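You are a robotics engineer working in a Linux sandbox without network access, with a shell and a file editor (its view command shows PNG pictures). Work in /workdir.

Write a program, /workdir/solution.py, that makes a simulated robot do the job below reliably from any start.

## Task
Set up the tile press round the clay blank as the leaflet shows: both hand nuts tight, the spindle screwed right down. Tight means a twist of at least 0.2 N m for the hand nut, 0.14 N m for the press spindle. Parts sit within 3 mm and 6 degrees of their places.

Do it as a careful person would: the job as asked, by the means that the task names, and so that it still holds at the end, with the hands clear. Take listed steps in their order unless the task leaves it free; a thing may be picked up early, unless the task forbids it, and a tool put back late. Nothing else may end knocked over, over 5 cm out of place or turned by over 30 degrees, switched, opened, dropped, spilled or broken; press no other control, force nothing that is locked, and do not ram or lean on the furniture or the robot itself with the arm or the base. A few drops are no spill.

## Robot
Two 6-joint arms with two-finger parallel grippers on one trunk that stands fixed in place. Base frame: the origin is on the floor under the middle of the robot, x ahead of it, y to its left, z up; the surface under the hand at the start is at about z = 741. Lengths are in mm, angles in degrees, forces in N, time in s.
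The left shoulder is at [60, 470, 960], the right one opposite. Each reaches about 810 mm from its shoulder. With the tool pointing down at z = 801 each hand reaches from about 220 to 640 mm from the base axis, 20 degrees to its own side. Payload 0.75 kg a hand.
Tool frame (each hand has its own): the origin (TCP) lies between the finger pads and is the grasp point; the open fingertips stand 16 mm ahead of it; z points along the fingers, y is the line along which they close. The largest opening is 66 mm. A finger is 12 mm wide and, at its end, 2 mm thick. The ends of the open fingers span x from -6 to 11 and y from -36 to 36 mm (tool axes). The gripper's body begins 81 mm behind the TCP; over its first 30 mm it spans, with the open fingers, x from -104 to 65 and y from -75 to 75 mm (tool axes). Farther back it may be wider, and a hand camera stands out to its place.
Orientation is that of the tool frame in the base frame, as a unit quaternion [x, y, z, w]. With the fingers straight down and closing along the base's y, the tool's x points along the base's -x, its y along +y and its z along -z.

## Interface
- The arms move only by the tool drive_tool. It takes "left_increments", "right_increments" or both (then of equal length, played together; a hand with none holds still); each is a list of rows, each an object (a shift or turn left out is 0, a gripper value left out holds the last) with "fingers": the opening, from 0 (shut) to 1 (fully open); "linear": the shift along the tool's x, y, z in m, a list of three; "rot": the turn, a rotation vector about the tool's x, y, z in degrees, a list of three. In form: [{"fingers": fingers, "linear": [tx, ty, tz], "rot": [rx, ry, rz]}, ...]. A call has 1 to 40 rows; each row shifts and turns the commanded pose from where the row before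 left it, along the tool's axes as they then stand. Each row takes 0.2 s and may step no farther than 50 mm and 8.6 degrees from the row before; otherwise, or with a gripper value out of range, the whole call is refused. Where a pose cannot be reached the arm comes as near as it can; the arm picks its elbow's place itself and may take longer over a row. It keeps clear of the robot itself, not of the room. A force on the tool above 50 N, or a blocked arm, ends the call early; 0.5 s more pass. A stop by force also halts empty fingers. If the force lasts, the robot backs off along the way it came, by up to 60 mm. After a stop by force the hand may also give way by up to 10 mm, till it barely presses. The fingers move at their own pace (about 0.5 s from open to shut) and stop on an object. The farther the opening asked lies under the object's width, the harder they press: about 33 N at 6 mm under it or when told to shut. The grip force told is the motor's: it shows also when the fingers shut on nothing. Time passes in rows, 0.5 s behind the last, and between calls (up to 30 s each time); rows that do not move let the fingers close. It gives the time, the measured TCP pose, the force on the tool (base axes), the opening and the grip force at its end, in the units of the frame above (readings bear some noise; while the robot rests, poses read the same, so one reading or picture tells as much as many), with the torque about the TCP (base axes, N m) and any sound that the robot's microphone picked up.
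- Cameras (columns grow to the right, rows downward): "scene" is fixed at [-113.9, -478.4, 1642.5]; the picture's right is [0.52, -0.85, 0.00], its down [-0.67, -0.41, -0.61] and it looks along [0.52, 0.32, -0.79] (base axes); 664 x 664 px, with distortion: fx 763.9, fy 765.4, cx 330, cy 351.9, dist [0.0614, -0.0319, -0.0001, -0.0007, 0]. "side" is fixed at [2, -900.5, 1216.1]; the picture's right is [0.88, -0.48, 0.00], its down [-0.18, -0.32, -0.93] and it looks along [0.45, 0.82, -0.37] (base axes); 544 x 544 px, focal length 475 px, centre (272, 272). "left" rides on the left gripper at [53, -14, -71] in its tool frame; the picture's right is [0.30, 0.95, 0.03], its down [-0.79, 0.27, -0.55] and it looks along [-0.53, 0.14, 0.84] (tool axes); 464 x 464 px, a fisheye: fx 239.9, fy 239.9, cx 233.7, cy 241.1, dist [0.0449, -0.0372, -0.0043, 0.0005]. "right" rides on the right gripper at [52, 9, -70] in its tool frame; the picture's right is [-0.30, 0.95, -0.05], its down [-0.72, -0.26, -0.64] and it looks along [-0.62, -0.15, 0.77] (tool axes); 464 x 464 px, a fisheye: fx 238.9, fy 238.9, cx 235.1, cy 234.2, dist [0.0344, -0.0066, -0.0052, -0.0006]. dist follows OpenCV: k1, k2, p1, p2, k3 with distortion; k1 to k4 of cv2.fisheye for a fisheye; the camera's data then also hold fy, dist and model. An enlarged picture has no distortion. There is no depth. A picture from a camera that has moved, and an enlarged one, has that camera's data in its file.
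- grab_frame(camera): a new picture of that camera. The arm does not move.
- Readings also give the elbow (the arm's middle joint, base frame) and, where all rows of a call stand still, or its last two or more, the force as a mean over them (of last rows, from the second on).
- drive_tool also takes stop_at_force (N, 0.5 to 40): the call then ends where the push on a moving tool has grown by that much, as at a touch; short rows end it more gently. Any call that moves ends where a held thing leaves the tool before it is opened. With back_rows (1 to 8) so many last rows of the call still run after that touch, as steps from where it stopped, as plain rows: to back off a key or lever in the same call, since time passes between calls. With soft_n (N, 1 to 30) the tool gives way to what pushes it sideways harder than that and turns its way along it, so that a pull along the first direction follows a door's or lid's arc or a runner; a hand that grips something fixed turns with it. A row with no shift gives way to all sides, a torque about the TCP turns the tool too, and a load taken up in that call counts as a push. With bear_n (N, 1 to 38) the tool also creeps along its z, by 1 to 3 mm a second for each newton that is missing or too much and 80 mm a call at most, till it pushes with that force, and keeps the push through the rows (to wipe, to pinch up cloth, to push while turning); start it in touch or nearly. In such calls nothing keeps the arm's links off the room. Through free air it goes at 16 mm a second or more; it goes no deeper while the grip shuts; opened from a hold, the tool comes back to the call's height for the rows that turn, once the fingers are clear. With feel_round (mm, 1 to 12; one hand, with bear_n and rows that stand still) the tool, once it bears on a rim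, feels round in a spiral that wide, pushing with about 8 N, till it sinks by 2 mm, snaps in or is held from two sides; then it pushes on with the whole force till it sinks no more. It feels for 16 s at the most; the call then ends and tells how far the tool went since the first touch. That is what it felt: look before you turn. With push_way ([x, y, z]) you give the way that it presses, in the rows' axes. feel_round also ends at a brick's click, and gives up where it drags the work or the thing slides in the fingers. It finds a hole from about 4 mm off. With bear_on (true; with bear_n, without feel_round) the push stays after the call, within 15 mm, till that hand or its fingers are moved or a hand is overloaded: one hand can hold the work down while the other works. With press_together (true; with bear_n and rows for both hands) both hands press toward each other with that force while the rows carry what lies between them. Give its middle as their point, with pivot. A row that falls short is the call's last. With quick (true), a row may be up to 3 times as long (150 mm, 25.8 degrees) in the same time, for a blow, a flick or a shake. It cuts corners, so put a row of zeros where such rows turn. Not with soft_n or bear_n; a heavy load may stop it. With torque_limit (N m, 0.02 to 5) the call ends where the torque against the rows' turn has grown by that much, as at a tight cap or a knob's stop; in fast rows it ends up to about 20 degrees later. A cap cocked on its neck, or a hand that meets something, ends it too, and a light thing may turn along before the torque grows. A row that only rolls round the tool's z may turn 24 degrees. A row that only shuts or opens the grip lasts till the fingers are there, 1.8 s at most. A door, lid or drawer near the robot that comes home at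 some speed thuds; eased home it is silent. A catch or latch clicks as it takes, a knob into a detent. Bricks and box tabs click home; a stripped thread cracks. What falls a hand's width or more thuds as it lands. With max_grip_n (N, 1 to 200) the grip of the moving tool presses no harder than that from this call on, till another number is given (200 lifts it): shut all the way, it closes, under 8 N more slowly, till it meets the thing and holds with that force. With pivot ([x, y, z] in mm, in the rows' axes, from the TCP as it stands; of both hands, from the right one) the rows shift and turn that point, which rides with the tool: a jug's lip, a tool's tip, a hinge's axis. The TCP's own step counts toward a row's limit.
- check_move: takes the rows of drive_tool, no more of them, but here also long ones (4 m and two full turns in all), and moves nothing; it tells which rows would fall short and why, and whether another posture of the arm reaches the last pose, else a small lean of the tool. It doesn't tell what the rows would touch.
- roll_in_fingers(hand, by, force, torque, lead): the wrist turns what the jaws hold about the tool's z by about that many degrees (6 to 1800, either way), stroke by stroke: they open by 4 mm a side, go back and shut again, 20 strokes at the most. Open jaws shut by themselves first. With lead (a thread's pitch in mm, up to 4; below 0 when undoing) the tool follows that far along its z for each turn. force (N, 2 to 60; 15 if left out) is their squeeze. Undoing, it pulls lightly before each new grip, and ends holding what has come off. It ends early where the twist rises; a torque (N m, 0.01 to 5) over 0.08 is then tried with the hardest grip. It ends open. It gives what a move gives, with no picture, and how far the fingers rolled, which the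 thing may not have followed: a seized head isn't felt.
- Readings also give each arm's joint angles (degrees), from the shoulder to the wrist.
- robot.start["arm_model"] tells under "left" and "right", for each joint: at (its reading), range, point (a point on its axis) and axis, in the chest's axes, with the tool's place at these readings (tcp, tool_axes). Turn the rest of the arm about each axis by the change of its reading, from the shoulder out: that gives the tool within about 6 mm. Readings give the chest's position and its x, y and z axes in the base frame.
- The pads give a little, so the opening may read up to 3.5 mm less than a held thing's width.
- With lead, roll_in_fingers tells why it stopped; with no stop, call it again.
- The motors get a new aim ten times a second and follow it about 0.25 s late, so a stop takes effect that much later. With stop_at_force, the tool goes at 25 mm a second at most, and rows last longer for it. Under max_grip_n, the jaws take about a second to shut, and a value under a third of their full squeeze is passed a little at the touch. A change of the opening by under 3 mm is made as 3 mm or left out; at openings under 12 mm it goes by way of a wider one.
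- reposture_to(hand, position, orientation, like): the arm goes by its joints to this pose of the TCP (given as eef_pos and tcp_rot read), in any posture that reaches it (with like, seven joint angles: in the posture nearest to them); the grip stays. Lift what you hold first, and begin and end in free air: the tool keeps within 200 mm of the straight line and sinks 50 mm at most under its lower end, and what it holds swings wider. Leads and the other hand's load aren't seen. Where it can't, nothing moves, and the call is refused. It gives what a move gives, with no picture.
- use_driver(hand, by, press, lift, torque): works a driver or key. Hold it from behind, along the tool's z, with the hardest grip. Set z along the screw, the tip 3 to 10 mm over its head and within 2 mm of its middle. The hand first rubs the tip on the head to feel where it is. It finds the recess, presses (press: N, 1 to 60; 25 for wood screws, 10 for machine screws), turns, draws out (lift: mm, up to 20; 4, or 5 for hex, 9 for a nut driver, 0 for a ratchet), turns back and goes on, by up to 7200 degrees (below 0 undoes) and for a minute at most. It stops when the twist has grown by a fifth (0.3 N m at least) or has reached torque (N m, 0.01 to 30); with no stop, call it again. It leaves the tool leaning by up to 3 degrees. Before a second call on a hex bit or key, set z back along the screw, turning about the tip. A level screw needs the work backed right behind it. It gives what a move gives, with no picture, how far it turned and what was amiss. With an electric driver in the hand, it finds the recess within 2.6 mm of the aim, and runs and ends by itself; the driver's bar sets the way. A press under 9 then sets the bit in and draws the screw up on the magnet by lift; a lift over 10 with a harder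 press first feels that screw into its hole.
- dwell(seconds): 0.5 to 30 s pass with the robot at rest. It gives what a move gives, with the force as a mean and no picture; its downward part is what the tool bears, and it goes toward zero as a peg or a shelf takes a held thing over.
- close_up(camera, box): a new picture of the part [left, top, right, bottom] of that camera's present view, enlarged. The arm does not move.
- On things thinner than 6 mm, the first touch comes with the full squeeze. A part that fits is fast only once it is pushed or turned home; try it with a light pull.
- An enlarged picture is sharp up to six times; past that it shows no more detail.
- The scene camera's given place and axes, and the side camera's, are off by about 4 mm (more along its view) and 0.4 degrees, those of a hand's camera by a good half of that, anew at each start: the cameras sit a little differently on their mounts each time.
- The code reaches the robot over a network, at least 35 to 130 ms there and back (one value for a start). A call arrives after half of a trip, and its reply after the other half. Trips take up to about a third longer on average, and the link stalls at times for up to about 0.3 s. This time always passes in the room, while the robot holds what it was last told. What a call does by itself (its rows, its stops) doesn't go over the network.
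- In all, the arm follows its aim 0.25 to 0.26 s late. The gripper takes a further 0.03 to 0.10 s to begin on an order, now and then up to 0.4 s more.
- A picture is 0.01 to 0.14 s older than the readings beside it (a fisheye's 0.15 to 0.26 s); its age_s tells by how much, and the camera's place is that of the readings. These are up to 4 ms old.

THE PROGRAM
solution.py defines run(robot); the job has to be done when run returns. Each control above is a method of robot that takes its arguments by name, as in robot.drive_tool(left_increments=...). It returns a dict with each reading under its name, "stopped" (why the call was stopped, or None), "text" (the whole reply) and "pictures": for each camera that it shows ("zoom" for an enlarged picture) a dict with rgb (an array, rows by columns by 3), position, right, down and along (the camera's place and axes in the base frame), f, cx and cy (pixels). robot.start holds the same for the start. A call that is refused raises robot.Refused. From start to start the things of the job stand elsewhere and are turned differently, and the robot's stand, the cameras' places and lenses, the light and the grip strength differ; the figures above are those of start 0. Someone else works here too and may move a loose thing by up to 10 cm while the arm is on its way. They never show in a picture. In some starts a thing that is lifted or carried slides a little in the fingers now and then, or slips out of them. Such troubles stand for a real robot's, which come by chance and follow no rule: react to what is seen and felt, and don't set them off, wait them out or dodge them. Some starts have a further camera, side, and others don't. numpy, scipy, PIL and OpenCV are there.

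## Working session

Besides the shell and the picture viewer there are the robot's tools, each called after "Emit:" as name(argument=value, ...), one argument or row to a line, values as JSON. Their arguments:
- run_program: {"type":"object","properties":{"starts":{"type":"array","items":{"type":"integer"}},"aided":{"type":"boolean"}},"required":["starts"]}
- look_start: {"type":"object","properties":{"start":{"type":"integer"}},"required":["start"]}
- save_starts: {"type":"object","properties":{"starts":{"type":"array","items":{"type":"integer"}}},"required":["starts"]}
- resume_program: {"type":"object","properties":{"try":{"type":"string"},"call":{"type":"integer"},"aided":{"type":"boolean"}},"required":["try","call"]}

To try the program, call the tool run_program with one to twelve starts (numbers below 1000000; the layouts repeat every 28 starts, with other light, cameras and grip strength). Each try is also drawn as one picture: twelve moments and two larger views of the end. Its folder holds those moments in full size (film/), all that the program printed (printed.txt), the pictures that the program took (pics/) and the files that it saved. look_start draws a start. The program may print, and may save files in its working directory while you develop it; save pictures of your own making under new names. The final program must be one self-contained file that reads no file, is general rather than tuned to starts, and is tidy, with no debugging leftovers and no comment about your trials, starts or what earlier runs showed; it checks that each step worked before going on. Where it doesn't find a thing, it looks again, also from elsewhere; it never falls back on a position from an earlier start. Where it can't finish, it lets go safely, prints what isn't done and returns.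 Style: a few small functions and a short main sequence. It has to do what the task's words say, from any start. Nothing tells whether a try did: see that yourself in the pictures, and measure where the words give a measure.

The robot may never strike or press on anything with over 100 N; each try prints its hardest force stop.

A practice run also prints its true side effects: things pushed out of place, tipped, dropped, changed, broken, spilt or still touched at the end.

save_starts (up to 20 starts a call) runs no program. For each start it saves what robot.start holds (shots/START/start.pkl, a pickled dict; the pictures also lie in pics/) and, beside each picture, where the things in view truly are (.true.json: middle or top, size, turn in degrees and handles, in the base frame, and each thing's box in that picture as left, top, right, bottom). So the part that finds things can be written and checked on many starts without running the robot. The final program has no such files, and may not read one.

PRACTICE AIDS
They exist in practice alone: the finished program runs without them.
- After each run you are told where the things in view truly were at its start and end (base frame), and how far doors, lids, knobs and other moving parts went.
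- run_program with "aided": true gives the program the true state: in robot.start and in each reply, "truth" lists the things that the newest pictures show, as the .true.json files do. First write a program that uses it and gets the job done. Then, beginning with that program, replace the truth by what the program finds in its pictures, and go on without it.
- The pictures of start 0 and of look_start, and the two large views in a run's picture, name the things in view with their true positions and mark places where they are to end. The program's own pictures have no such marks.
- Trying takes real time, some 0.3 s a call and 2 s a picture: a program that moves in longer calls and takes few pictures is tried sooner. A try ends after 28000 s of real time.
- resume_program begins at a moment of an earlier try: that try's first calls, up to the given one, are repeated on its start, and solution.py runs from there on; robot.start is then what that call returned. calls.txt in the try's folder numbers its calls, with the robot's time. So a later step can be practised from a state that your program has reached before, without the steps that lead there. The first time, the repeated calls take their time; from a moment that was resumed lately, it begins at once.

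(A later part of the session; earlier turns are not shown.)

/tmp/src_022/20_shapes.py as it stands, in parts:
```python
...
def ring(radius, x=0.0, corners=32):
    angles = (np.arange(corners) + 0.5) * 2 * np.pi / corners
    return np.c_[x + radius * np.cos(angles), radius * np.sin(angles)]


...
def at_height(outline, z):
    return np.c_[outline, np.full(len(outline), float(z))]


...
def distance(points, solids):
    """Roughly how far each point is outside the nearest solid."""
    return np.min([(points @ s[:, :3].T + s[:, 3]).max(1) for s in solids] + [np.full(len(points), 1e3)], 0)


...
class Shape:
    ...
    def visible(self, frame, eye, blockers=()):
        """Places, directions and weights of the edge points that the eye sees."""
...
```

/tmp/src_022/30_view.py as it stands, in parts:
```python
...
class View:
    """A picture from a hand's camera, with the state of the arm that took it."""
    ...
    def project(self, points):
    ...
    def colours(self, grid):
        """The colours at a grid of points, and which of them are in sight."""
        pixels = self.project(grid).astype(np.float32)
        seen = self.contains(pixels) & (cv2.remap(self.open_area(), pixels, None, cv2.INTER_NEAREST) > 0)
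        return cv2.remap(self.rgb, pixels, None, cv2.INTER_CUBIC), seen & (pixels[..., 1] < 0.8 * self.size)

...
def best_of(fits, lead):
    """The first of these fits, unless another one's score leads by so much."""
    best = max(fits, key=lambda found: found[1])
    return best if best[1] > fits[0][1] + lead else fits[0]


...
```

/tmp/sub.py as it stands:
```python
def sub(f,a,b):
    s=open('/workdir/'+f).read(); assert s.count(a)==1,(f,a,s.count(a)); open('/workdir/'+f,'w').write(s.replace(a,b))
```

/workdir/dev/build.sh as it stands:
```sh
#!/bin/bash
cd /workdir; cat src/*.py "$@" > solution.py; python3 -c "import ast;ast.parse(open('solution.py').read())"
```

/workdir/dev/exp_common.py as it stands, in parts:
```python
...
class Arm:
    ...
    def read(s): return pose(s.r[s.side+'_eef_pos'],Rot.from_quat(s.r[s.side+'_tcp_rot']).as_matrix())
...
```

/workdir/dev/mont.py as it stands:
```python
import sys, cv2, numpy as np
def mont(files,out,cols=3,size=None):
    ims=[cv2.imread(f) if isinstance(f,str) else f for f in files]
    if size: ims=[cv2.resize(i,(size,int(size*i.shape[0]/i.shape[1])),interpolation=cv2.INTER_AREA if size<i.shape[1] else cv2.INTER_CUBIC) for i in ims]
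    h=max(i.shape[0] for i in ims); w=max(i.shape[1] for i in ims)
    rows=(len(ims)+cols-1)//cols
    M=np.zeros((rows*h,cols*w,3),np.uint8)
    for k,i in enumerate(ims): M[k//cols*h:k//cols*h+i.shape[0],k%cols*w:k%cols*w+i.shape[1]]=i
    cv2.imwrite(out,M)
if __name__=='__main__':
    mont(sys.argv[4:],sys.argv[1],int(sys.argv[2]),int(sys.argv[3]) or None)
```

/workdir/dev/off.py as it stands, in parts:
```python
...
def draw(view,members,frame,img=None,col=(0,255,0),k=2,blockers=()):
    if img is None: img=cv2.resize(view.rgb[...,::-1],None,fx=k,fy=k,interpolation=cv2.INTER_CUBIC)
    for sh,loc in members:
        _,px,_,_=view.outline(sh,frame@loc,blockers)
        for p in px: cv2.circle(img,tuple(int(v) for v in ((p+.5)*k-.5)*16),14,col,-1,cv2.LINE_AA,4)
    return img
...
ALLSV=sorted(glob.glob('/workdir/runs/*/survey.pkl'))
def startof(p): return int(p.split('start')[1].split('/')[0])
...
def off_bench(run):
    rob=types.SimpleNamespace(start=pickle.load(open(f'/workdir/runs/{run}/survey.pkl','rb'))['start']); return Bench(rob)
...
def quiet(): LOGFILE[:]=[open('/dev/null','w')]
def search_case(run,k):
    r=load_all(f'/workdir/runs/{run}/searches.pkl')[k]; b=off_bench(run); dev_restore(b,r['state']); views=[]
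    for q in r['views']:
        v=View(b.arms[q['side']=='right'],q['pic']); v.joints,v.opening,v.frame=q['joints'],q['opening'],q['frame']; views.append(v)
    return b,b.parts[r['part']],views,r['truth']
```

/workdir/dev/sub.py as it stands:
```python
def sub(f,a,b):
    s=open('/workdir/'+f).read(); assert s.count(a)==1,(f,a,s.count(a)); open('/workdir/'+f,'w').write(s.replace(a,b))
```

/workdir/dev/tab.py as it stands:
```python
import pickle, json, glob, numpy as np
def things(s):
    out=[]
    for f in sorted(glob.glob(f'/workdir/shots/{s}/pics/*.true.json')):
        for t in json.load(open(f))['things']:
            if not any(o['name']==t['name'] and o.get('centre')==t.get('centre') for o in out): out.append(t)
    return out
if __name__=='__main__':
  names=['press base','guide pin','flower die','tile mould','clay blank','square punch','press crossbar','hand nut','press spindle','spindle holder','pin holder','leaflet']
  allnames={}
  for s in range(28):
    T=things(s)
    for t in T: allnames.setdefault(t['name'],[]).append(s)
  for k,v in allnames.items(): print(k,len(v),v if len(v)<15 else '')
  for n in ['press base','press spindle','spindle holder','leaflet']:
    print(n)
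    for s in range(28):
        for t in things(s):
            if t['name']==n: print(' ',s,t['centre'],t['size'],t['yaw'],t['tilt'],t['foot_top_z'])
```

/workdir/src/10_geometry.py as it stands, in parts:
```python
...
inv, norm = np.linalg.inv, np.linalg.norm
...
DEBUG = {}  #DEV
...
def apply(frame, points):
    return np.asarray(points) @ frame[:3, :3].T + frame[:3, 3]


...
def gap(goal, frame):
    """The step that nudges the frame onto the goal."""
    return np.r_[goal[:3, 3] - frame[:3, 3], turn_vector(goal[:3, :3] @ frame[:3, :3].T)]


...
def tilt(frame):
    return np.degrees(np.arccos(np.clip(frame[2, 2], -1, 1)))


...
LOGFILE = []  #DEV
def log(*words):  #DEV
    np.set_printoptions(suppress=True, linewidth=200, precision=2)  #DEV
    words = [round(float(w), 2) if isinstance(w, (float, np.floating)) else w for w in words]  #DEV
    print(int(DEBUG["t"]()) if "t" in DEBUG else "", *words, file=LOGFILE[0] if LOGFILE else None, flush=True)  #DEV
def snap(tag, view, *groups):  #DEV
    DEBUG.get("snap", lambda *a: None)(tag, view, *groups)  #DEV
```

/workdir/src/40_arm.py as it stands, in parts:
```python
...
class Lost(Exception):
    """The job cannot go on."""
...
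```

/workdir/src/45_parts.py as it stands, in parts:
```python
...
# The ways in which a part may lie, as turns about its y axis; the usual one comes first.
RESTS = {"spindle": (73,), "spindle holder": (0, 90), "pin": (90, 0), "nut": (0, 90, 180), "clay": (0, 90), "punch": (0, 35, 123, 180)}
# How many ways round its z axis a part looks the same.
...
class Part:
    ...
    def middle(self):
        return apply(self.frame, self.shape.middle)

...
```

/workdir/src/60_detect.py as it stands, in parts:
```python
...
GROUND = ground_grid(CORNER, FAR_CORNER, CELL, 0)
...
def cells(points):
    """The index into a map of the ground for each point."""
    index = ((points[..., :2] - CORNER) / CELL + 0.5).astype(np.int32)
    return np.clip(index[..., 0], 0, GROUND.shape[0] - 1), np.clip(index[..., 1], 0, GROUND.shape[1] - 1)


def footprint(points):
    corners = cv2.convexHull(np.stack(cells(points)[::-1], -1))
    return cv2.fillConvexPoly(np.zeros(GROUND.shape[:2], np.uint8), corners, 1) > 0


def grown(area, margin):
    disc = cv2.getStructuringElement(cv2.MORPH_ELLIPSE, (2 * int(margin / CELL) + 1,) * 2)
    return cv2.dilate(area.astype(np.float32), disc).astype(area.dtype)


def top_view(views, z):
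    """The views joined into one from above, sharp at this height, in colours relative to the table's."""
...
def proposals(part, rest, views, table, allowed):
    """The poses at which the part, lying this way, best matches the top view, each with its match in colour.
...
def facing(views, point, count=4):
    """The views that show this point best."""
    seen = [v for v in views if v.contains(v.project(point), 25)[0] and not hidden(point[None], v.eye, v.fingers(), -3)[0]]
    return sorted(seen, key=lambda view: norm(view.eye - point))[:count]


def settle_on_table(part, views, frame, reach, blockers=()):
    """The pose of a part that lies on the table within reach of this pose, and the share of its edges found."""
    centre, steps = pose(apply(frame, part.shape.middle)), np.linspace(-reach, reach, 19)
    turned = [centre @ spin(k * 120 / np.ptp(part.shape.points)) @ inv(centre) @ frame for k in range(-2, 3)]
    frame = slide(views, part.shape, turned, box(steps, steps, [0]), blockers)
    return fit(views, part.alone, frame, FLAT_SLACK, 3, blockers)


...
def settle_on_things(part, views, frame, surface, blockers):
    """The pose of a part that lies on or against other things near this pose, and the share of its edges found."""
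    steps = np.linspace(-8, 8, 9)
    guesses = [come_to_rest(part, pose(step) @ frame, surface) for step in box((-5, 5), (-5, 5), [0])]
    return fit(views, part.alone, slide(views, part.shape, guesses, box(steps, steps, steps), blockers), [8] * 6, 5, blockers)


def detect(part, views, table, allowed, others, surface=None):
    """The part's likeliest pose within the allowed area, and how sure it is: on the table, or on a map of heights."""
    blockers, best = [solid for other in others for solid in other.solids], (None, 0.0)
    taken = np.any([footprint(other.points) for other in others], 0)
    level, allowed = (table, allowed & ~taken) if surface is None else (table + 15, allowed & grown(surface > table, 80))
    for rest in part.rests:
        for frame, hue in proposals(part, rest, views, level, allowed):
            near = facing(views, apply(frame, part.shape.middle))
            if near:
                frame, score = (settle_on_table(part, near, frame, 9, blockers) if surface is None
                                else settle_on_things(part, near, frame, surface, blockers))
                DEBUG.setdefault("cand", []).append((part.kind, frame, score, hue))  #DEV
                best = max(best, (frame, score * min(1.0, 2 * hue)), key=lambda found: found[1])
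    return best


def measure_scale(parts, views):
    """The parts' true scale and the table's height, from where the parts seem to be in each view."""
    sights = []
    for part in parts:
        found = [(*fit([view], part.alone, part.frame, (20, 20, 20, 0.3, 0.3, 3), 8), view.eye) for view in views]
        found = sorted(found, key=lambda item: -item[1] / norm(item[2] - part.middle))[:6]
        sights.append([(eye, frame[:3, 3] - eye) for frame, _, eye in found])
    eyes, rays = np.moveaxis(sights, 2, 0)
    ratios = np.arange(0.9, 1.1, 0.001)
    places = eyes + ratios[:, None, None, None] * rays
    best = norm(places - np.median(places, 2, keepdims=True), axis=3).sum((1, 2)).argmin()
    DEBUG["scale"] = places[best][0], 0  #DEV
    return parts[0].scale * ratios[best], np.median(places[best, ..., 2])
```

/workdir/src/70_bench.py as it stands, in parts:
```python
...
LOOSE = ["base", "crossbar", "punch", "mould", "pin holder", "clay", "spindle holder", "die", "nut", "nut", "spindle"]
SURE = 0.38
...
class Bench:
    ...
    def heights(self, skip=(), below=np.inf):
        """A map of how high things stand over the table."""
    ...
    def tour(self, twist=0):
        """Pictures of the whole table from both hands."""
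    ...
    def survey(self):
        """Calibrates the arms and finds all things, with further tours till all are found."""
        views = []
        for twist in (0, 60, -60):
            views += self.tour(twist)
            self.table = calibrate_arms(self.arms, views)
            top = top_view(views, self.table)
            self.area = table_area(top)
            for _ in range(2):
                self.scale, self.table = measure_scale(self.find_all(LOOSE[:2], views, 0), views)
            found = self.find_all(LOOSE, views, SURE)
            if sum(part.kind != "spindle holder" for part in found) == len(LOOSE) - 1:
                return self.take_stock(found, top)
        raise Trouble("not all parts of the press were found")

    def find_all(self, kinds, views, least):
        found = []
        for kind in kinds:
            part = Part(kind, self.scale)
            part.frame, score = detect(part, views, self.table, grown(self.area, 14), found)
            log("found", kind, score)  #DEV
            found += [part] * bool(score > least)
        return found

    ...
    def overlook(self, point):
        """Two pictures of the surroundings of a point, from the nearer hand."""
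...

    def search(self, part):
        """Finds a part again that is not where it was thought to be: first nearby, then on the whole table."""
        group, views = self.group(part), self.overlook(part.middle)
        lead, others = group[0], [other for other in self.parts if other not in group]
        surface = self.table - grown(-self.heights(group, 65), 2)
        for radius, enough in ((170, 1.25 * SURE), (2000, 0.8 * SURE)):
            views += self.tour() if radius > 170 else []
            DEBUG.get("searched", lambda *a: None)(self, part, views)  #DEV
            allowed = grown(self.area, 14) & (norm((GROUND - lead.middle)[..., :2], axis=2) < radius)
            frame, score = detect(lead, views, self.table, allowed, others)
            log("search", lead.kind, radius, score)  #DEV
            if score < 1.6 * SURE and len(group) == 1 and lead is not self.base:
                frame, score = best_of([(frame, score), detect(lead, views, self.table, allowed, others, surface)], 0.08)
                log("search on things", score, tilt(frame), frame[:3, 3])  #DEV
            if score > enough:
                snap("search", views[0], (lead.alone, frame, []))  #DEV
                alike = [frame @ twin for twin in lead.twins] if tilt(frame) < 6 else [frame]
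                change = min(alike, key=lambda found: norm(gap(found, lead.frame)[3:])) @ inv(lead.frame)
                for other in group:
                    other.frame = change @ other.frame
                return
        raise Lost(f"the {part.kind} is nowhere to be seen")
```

View /tmp/m.png

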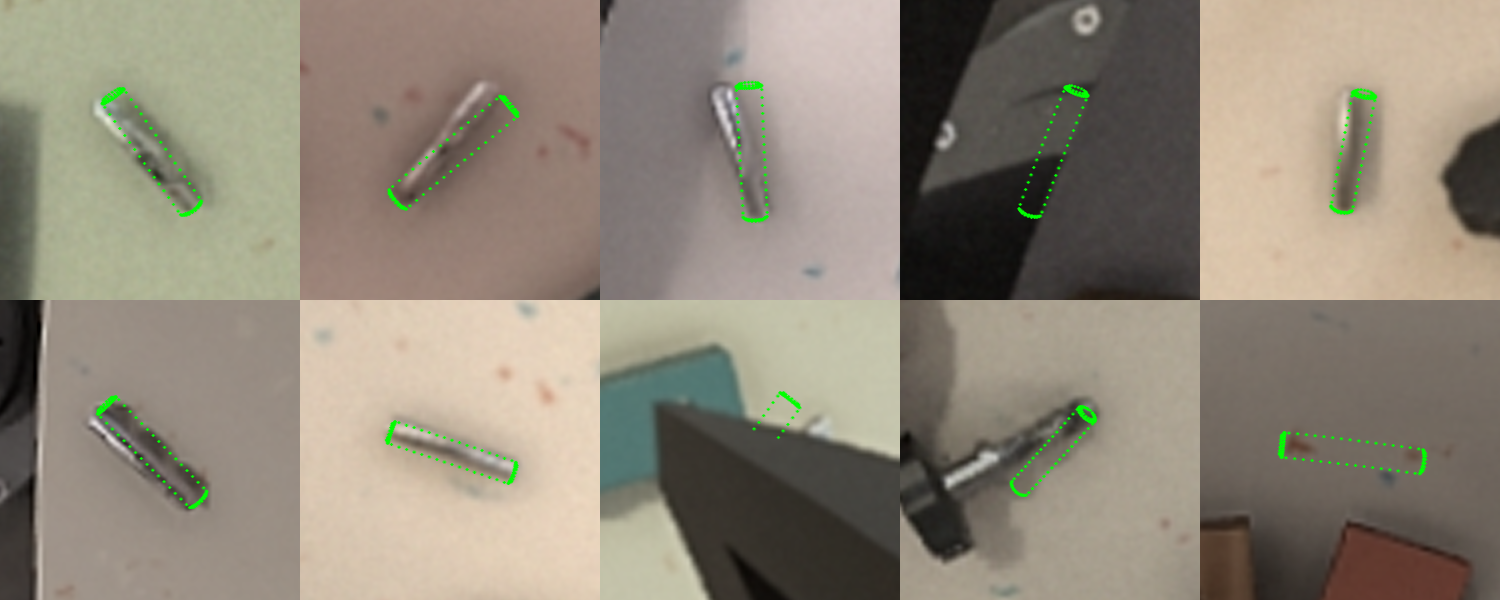

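```bash
cd /workdir && cat > /tmp/e.py <<'E'
exec(open('dev/sub.py').read())
D='src/60_detect.py'
s=open(D).read(); a=s.index('def detect('); b=s.index('def measure_scale')
s=s[:a]+'''def wrong_face(part, view, frame):
    """Whether a nut in this pose would show its bright steel boss where the picture doesn't, or the other way round."""
    if part.kind != "nut" or abs(frame[2, 2]) < 0.7:
        return False
    rings = [at_height(ring(radius), 16 * (frame[2, 2] > 0)) for radius in (6.7, 11.5)]
    inner, outer = view.colours(apply(frame, part.scale * np.array(rings)))[0].mean((1, 2))
    DEBUG["boss"] = inner, outer  #DEV
    return (inner > 1.25 * outer + 4) != (frame[2, 2] < 0)


def detect(part, rest, views, table, allowed, others, surface=None):
    """The likeliest pose of a part that lies this way within the allowed area, and how sure it is.
    It is sought on the table, or on a surface that is given as a map of heights."""
    blockers, best = [solid for other in others for solid in other.solids], (rest, 0.0)
    taken = np.any([footprint(other.points) for other in others], 0)
    level, allowed = (table, allowed & ~taken) if surface is None else (table + 15, allowed & grown(surface > table, 80))
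    for frame, hue in proposals(part, rest, views, level, allowed):
        near = facing(views, apply(frame, part.shape.middle))
        if near:
            frame, score = (settle_on_table(part, near, frame, 9, blockers) if surface is None
                            else settle_on_things(part, near, frame, surface, blockers))
            if distance(apply(frame, part.shape.points), blockers).min() > -4 and not wrong_face(part, near[0], frame):
                DEBUG.setdefault("cand", []).append((part.kind, frame, score, hue, DEBUG.get("boss")))  #DEV
                best = max(best, (frame, score * min(1.0, 2 * hue)), key=lambda found: found[1])
    return best


'''+s[b:]
open(D,'w').write(s)
B='src/70_bench.py'
sub(B,'detect(part, views, self.table, grown(self.area, 14), found)','best_of([detect(part, rest, views, self.table, grown(self.area, 14), found) for rest in part.rests], 0.08)')
E
python3 /tmp/e.py
cat > /tmp/z.py <<'E'
exec(open('/workdir/dev/off.py').read()); quiet()
ims=[]
for s,k in ((22,0),(22,1),(22,2),(27,0),(27,1),(27,13),(14,0),(14,2),(14,11),(4,1),(4,3),(4,4),(50,1),(50,2),(50,15),(55,0),(55,1),(55,2),(55,11),(55,3)):
    b,p,V,T=search_case(f'024_start{s}',k); others=[o for o in b.parts if o is not p]; o=''; R=[]; t0=time.time()
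    allowed=grown(b.area,14)&(norm((GROUND-p.middle)[...,:2],axis=2)<170); surface=b.table-grown(-b.heights([p],65),2)
    for sf in (None,surface):
      o+=' | '
      for rest in p.rests:
        DEBUG['cand']=[]; fr,sc=detect(p,rest,V,b.table,allowed,others,sf); R.append((fr,sc)); o+='%.0f:%.2f '%(tilt(fr),sc)
        c=[c for c in DEBUG['cand'] if c[1] is fr]
        if c and p.kind=='nut' and abs(fr[2,2])>.7 and sc>.5: o+='(%d/%d) '%c[0][4]
    fr,sc=best_of(R,.08); print(s,k,p.kind,o,'t%d'%(time.time()-t0))
    v=(facing(V,apply(fr,p.shape.middle))+V)[0]; im=draw(v,p.alone,fr,k=4); c=np.clip((v.project(apply(fr,p.shape.middle))[0]*4).astype(int),150,1700); ims.append(im[c[1]-150:c[1]+150,c[0]-150:c[0]+150])
mont(ims,'/tmp/m.png',7,250)
E
python3 /tmp/z.py
```

```text
22 0 nut  | 0:0.56 (45/42) 90:0.36 180:0.00  | 3:0.75 (49/45) 35:0.61 (50/46) 180:0.00  t6
22 1 nut  | 0:0.27 90:0.51 180:0.73 (133/42)  | 27:0.29 100:0.60 176:0.75 (133/42)  t5
22 2 punch  | 0:0.38 35:0.36 123:0.83 180:0.29  | 2:0.35 5:0.39 123:0.83 180:0.39  t9
27 0 nut  | 0:0.77 (49/50) 90:0.48 180:0.00  | 3:0.69 (49/52) 50:0.47 177:0.23  t6
27 1 nut  | 0:0.80 (44/44) 90:0.46 180:0.00  | 4:0.82 (44/43) 88:0.49 180:0.00  t5
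27 13 nut  | 0:0.25 90:0.41 180:0.23  | 3:0.32 101:0.58 175:0.28  t5
14 0 nut  | 0:0.83 (48/46) 90:0.45 180:0.22  | 4:0.81 (48/46) 92:0.51 180:0.00  t5
14 2 punch  | 0:0.66 35:0.45 123:0.45 180:0.52  | 2:0.65 0:0.67 120:0.60 175:0.69  t8
14 11 nut  | 0:0.34 90:0.47 180:0.29  | 3:0.35 93:0.49 124:0.29  t5
4 1 nut  | 0:0.75 (41/37) 90:0.46 180:0.00  | 6:0.76 (41/37) 83:0.48 180:0.00  t5
4 3 punch  | 0:0.79 35:0.42 123:0.56 180:0.41  | 2:0.79 2:0.79 131:0.63 177:0.84  t10
4 4 clay  | 0:0.21 90:0.71  | 6:0.20 91:0.72  t4
50 1 nut  | 0:0.34 90:0.49 180:0.82 (79/44)  | 1:0.40 93:0.57 177:0.84 (82/34)  t5
50 2 nut  | 0:0.72 (38/36) 90:0.50 180:0.00  | 8:0.76 (38/36) 85:0.57 180:0.00  t5
50 15 nut  | 0:0.71 (44/43) 90:0.46 180:0.00  | 2:0.71 (44/43) 31:0.56 (44/44) 126:0.29  t4
55 0 nut  | 0:0.20 90:0.49 180:0.69 (94/40)  | 3:0.77 (37/34) 55:0.49 177:0.72 (95/38)  t5
55 1 nut  | 0:0.75 (45/43) 90:0.45 180:0.36  | 31:0.37 141:0.58 (98/38) 176:0.61 (106/38)  t4
55 2 punch  | 0:0.81 35:0.45 123:0.49 180:0.43  | 3:0.83 3:0.83 131:0.70 176:0.88  t9
55 11 nut  | 0:0.37 90:0.62 180:0.83 (96/44)  | 3:0.38 94:0.62 178:0.78 (97/42)  t4
55 3 clay  | 0:0.77 90:0.38  | 2:0.77 88:0.38  t5
```

View /tmp/m.png

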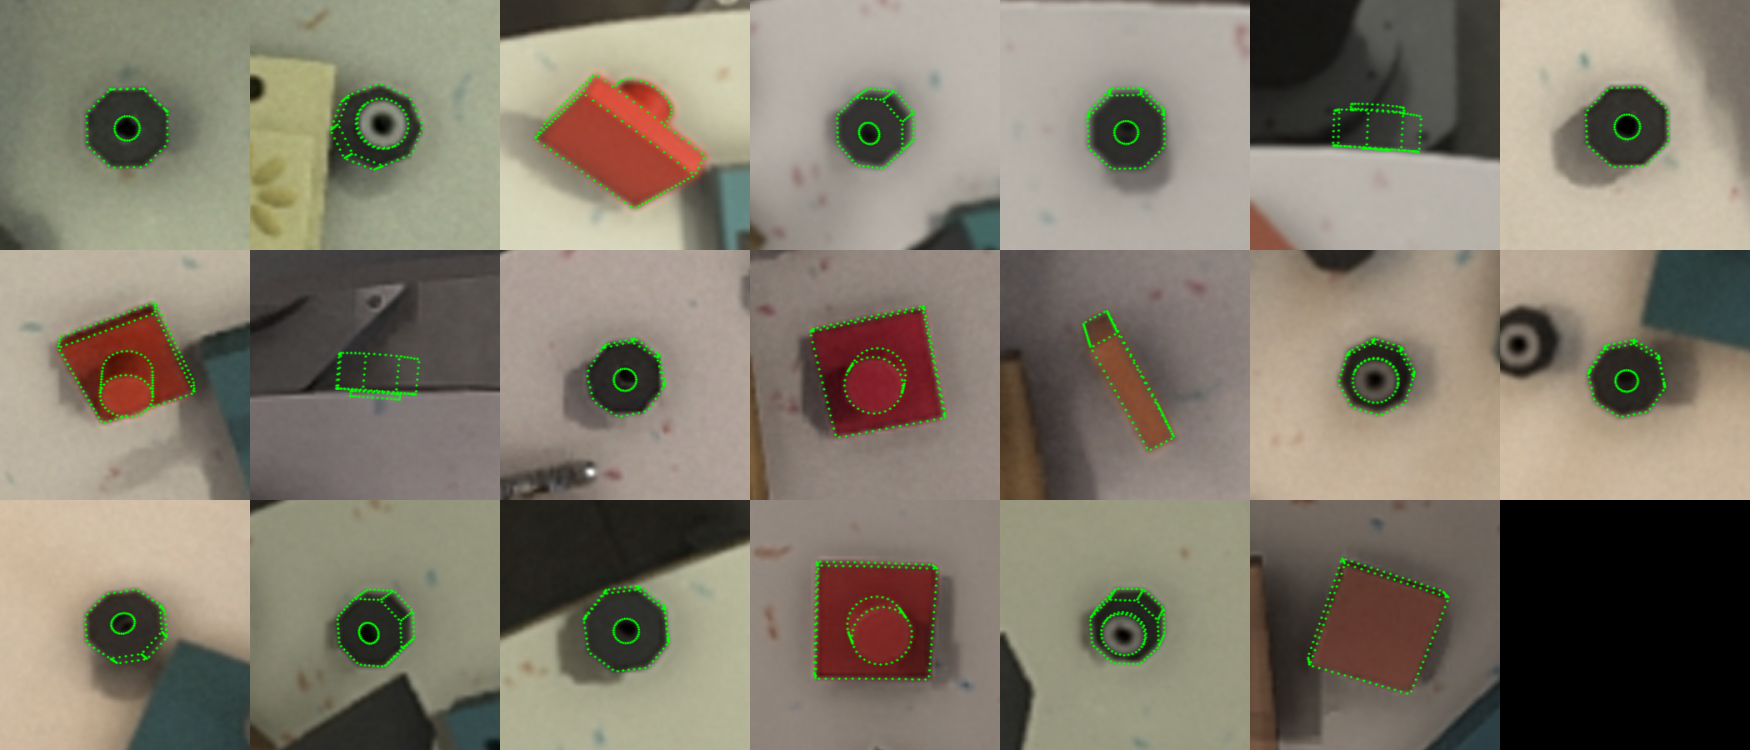

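```bash
cd /workdir && cat > /tmp/e.py <<'E'
exec(open('dev/sub.py').read())
sub('src/45_parts.py','(0, 35, 123, 180)','(0, 35, 123)')
D='src/60_detect.py'
sub(D,'[8] * 6, 5, blockers)','(8, 8, 8, 4, 4, 8), 5, blockers)')
sub(D,'''            if distance(apply(frame, part.shape.points), blockers).min() > -4 and not wrong_face(part, near[0], frame):
''','''            room = allowed[cells(apply(frame, part.shape.middle))] and distance(apply(frame, part.shape.points), blockers).min() > -4
            if room and not wrong_face(part, near[0], frame):
''')
sub(D,'score * min(1.0, 2 * hue))','score * min(1.0, 2 * hue) - 0.08 * (surface is not None))')
B='src/70_bench.py'
sub(B,'grown(self.area, 14), found)','grown(self.area, 4), found)')
s=open(B).read(); a=s.index('    def search(')
s=s[:a]+'''    def seek(self, part, views, radius):
        """The likeliest pose of a part within this radius of where it was, and how sure it is."""
        others = [other for other in self.parts if other not in self.group(part)]
        allowed = self.area & (norm((GROUND - part.middle)[..., :2], axis=2) < radius)
        rests = part.rests[:1] if part.kind == "pin" else part.rests
        found = [detect(part, rest, views, self.table, allowed, others) for rest in rests]
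        if max(score for _, score in found) < 1.8 * SURE:
            surface = self.table - grown(-self.heights(self.group(part), 65), 2)
            found += [detect(part, rest, views, self.table, allowed, others, surface) for rest in rests]
        log("search", part.kind, radius, np.array([(tilt(f), s) for f, s in found]).ravel())  #DEV
        return best_of(found, 0.06)

    def search(self, part):
        """Finds a part again that is not where it was thought to be: first nearby, then on the whole table."""
        group, views = self.group(part), self.overlook(part.middle)
        DEBUG.get("searched", lambda *a: None)(self, part, views)  #DEV
        lead, (frame, score) = group[0], self.seek(group[0], views, 170)
        if score < 1.3 * SURE:
            views += self.tour()  #DEV
            DEBUG.get("searched", lambda *a: None)(self, part, views)  #DEV
            frame, score = best_of([(frame, score), self.seek(lead, views, 2000)], 0.08)  #DEV=frame, score = best_of([(frame, score), self.seek(lead, views + self.tour(), 2000)], 0.08)
        if score < 0.8 * SURE:
            raise Lost(f"the {part.kind} is nowhere to be seen")
        snap("search", views[0], (lead.alone, frame, []))  #DEV
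        alike = [frame @ twin for twin in lead.twins] if tilt(frame) < 6 else [frame]
        change = min(alike, key=lambda found: norm(gap(found, lead.frame)[3:])) @ inv(lead.frame)
        for other in group:
            other.frame = change @ other.frame
'''
s=s.replace("            views += self.tour()  #DEV\n","            views += self.tour()\n").replace("  #DEV=frame, score = best_of([(frame, score), self.seek(lead, views + self.tour(), 2000)], 0.08)","")
open(B,'w').write(s)
E
python3 /tmp/e.py; cat dev/t_det.py; (python3 dev/t_det.py 010_ > /tmp/p1.txt 2>&1 & python3 dev/t_det.py 024_ > /tmp/p2.txt 2>&1; wait); cat /tmp/p1.txt /tmp/p2.txt | cut -c1-260
```

```text
exec(open('/workdir/dev/off.py').read())
NAME={'base':'press base','crossbar':'press crossbar','punch':'square punch','mould':'tile mould','clay':'clay blank','die':'flower die','spindle':'press spindle','nut':'hand nut'}
ims=[]
sel=[p for p in ALLSV if any(a in p for a in sys.argv[1:])]
for p in sel:
    s=startof(p); arms,views,st,tz=calibrated(s,p); t0=time.time(); top=top_view(views,tz); TA=table_area(top); ALL=grown(TA,10)
    sc=.96
    for _ in range(2):
        big=[Part(k,sc) for k in ('base','crossbar')]
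        for k,P in enumerate(big): P.frame,q=detect(P,P.rests,views,tz,ALL,big[:k])
        sc,tz=measure_scale(big,views)
    base=big[0]; T=st['truth']; print(DEBUG[0].round(),DEBUG[90].round(),end=' ')
    print(s,'scale %.3f true %.3f'%(sc,T[0]['size'][0]/200),'dz %.1f'%(tz-T[0]['foot_top_z'][0]),'sd',DEBUG['scale'][0].std(0),len(DEBUG['scale'][0]),'dxy',base.middle[:2]-T[0]['centre'][:2],'q %.2f'%q)
    parts=[base]; o=''
    for k in list(SHAPES)[1:-3]+['nut','nut','spindle']:
        DEBUG['cand']=[]; P=Part(k,sc); P.frame,q=detect(P,P.rests,views,tz,ALL,parts); parts.append(P)
        e=min([norm(P.middle[:2]-t['centre'][:2]) for t in T if t['name']==NAME.get(k,k)]+[999])
        q2=max([c[2]*min(1,2*c[3]) for c in DEBUG['cand'] if norm(apply(c[1],P.shape.middle)-P.middle)>25]+[0])
        o+=f" {k[:3]}{k.split()[-1][0]} {q:.2f}/{q2:.2f} {'' if e<10 else 'E%d'%e}"
    print('  ',o,'t %.0f'%(time.time()-t0))
    im=np.clip(np.exp(top@inv(np.array([[1 / 3, 1, 0], [1 / 3, -1, 1], [1 / 3, 0, -1]])))*200,0,255).astype(np.uint8)[...,::-1].copy(); im[~TA,2]=255
    for P in parts: im[cells(P.shape.visible(P.frame,P.middle+Z*1e4)[0])]=(0,255,0)
    ims.append(im[::-1,::-1])
ims+=[v.rgb[...,::-1] for v in load_survey(14)[1][3:13:3]]
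mont(ims,'/tmp/v/a.png',4,480)
Traceback (most recent call last):
  File "/workdir/dev/t_det.py", line 10, in <module>
    for k,P in enumerate(big): P.frame,q=detect(P,P.rests,views,tz,ALL,big[:k])
                                         ~~~~~~^^^^^^^^^^^^^^^^^^^^^^^^^^^^^^^^
  File "/workdir/src/60_detect.py", line 151, in detect
    for frame, hue in proposals(part, rest, views, level, allowed):
                      ~~~~~~~~~^^^^^^^^^^^^^^^^^^^^^^^^^^^^^^^^^^^
  File "/workdir/src/60_detect.py", line 64, in proposals
    level = np.median(part.shape.visible(rest, Z * 1e4)[0][:, 2])
                      ~~~~~~~~~~~~~~~~~~^^^^^^^^^^^^^^^
  File "/workdir/src/20_shapes.py", line 102, in visible
    sight = unit(local - self.edges[:, :3])
                 ~~~~~~^~~~~~~~~~~~~~~~~~~
ValueError: operands could not be broadcast together with shapes (4,4) (2288,3) 
Traceback (most recent call last):
  File "/workdir/dev/t_det.py", line 6, in <module>
    s=startof(p); arms,views,st,tz=calibrated(s,p); t0=time.time(); top=top_view(views,tz); TA=table_area(top); ALL=grown(TA,10)
                                   ~~~~~~~~~~^^^^^
  File "<string>", line 24, in calibrated
IndexError: list index out of range
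```

```bash
cd /workdir && cat > dev/t_det.py <<'E'
exec(open('/workdir/dev/off.py').read())
import io
NAME={'base':'press base','crossbar':'press crossbar','punch':'square punch','mould':'tile mould','clay':'clay blank','die':'flower die','spindle':'press spindle','nut':'hand nut','pin':'guide pin'}
def off_survey(p):
    d=pickle.load(open(p,'rb')); b=off_bench(p.split('/')[-2]); V=[]
    for a,k in zip(b.arms,d['brackets']): a.bracket=k
    for q in d['views'][:14]:
        v=View(b.arms[q['side']=='right'],q['pic']); v.joints,v.opening=q['joints'],q['opening']; V.append(v)
    b.tour=lambda t=0:V if t==0 else 1/0; f=io.StringIO(); LOGFILE[:]=[f]
    try: b.survey()
    except ZeroDivisionError: print('MORE TOURS')
    return b,V,f.getvalue(),d['start']
if __name__=='__main__':
  ims=[]
  for p in [p for p in ALLSV if any(a in p for a in sys.argv[1:])]:
    t0=time.time(); b,V,txt,st=off_survey(p); T=st.get('truth') or things(startof(p)%28); o=''
    for P,l in zip(b.parts,txt.split('\n')[4:-1]):
        e=min([norm(P.middle[:2]-t['centre'][:2]) for t in T if t['name']==NAME.get(P.kind,P.kind)]+[999])
        o+=f" {P.kind[:3]}{l.split()[-1][1:]}{'' if e<12 else ' E%d'%e}{' T%d'%tilt(P.frame) if tilt(P.frame)>3 else ''}"
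    print(startof(p),'s %.3f/%.3f dz %.1f'%(b.scale,T[0]['size'][0]/200,b.table-T[0]['foot_top_z'][0]),o,'t%d'%(time.time()-t0),flush=True)
    top=top_view(V,b.table); im=np.clip(np.exp(top@inv(np.array([[1/3,1,0],[1/3,-1,1],[1/3,0,-1]])))*200,0,255).astype(np.uint8)[...,::-1].copy(); im[~b.area,2]=255; im[b.clutter>0,0]=255
    for P in b.parts: im[cells(P.shape.visible(P.frame,P.middle+Z*1e4)[0])]=(0,255,0)
    ims.append(im[::-1,::-1])
  mont(ims,f'/tmp/v/a{sys.argv[1]}.png',3,600)
E
(python3 dev/t_det.py 022_ > /tmp/p1.txt 2>&1 & python3 dev/t_det.py 024_ > /tmp/p2.txt 2>&1; wait); cat /tmp/p1.txt /tmp/p2.txt | cut -c1-260; dev/build.sh dev/hooks.py
```

```text
0 s 0.935/0.935 dz 3.0  bas.74 cro.9 pun.78 mou.79 pin.75 cla.75 spi.77 die.63 nut.79 nut.71 spi.6 T72 t49
12 s 0.932/0.930 dz -0.4  bas.51 cro.89 pun.74 mou.7 pin.69 cla.75 spi.72 die.53 nut.77 nut.73 spi.63 T73 t47
18 s 0.940/0.940 dz -1.0  bas.69 cro.89 pun.79 mou.75 pin.76 cla.78 spi.75 T90 die.51 nut.84 nut.82 spi.71 T73 t50
2 s 0.988/0.985 dz -0.6  bas.72 cro.87 pun.8 mou.74 pin.83 cla.83 spi.79 die.38 nut.82 nut.77 spi.55 T73 t50
26 s 0.939/0.940 dz -2.5  bas.65 cro.82 pun.76 mou.66 pin.65 cla.72 spi.81 T90 die.43 nut.76 nut.73 spi.62 T73 t47
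4 s 0.946/0.945 dz -1.0  bas.7 cro.71 pun.75 mou.68 pin.69 cla.78 spi.72 die.6 nut.79 nut.76 spi.5 T73 t50
7 s 0.972/0.975 dz 0.0  bas.73 cro.9 pun.76 mou.71 pin.76 cla.84 spi.69 die.54 nut.81 nut.71 spi.58 T73 t47
9 s 0.989/0.990 dz -1.9  bas.7 cro.9 pun.75 mou.72 pin.65 cla.83 spi.81 T90 die.51 nut.81 nut.76 spi.59 T73 t45
14 s 0.993/0.990 dz 1.4  bas.76 cro.84 pun.78 mou.74 pin.76 cla.85 spi.81 die.66 nut.69 nut.61 spi.59 T73 t51
22 s 0.938/0.940 dz 2.7  bas.7 cro.87 pun.76 mou.8 pin.68 cla.77 spi.78 die.54 nut.8 nut.74 spi.59 T73 t48
27 s 0.965/0.965 dz -0.1  bas.76 cro.87 pun.73 mou.75 pin.76 cla.78 spi.78 T90 die.43 nut.82 nut.81 spi.62 T72 t49
4 s 0.942/0.945 dz -1.0  bas.7 cro.69 pun.76 mou.67 pin.68 cla.78 spi.72 die.6 nut.81 nut.76 spi.53 T72 t50
50 s 0.936/0.940 dz 3.0  bas.76 cro.84 pun.76 mou.77 pin.61 cla.79 spi.76 die.48 nut.79 nut.74 spi.59 T73 t48
55 s 0.966/0.965 dz 0.3  bas.77 cro.88 pun.75 mou.77 pin.76 cla.79 spi.75 T90 die.49 nut.83 nut.78 spi.69 T73 t50
```

```bash
cd /workdir && cat > /tmp/e.py <<'E'
exec(open('dev/sub.py').read())
B='src/70_bench.py'
sub(B,'for twist in (0, 60, -60):','for twist, least in ((0, SURE), (60, 0.85 * SURE), (-60, 0.65 * SURE)):')
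sub(B,'self.find_all(LOOSE, views, SURE)','self.find_all(LOOSE, views, least)')
E
python3 /tmp/e.py; dev/build.sh dev/hooks.py
```

```text
(no output)
```

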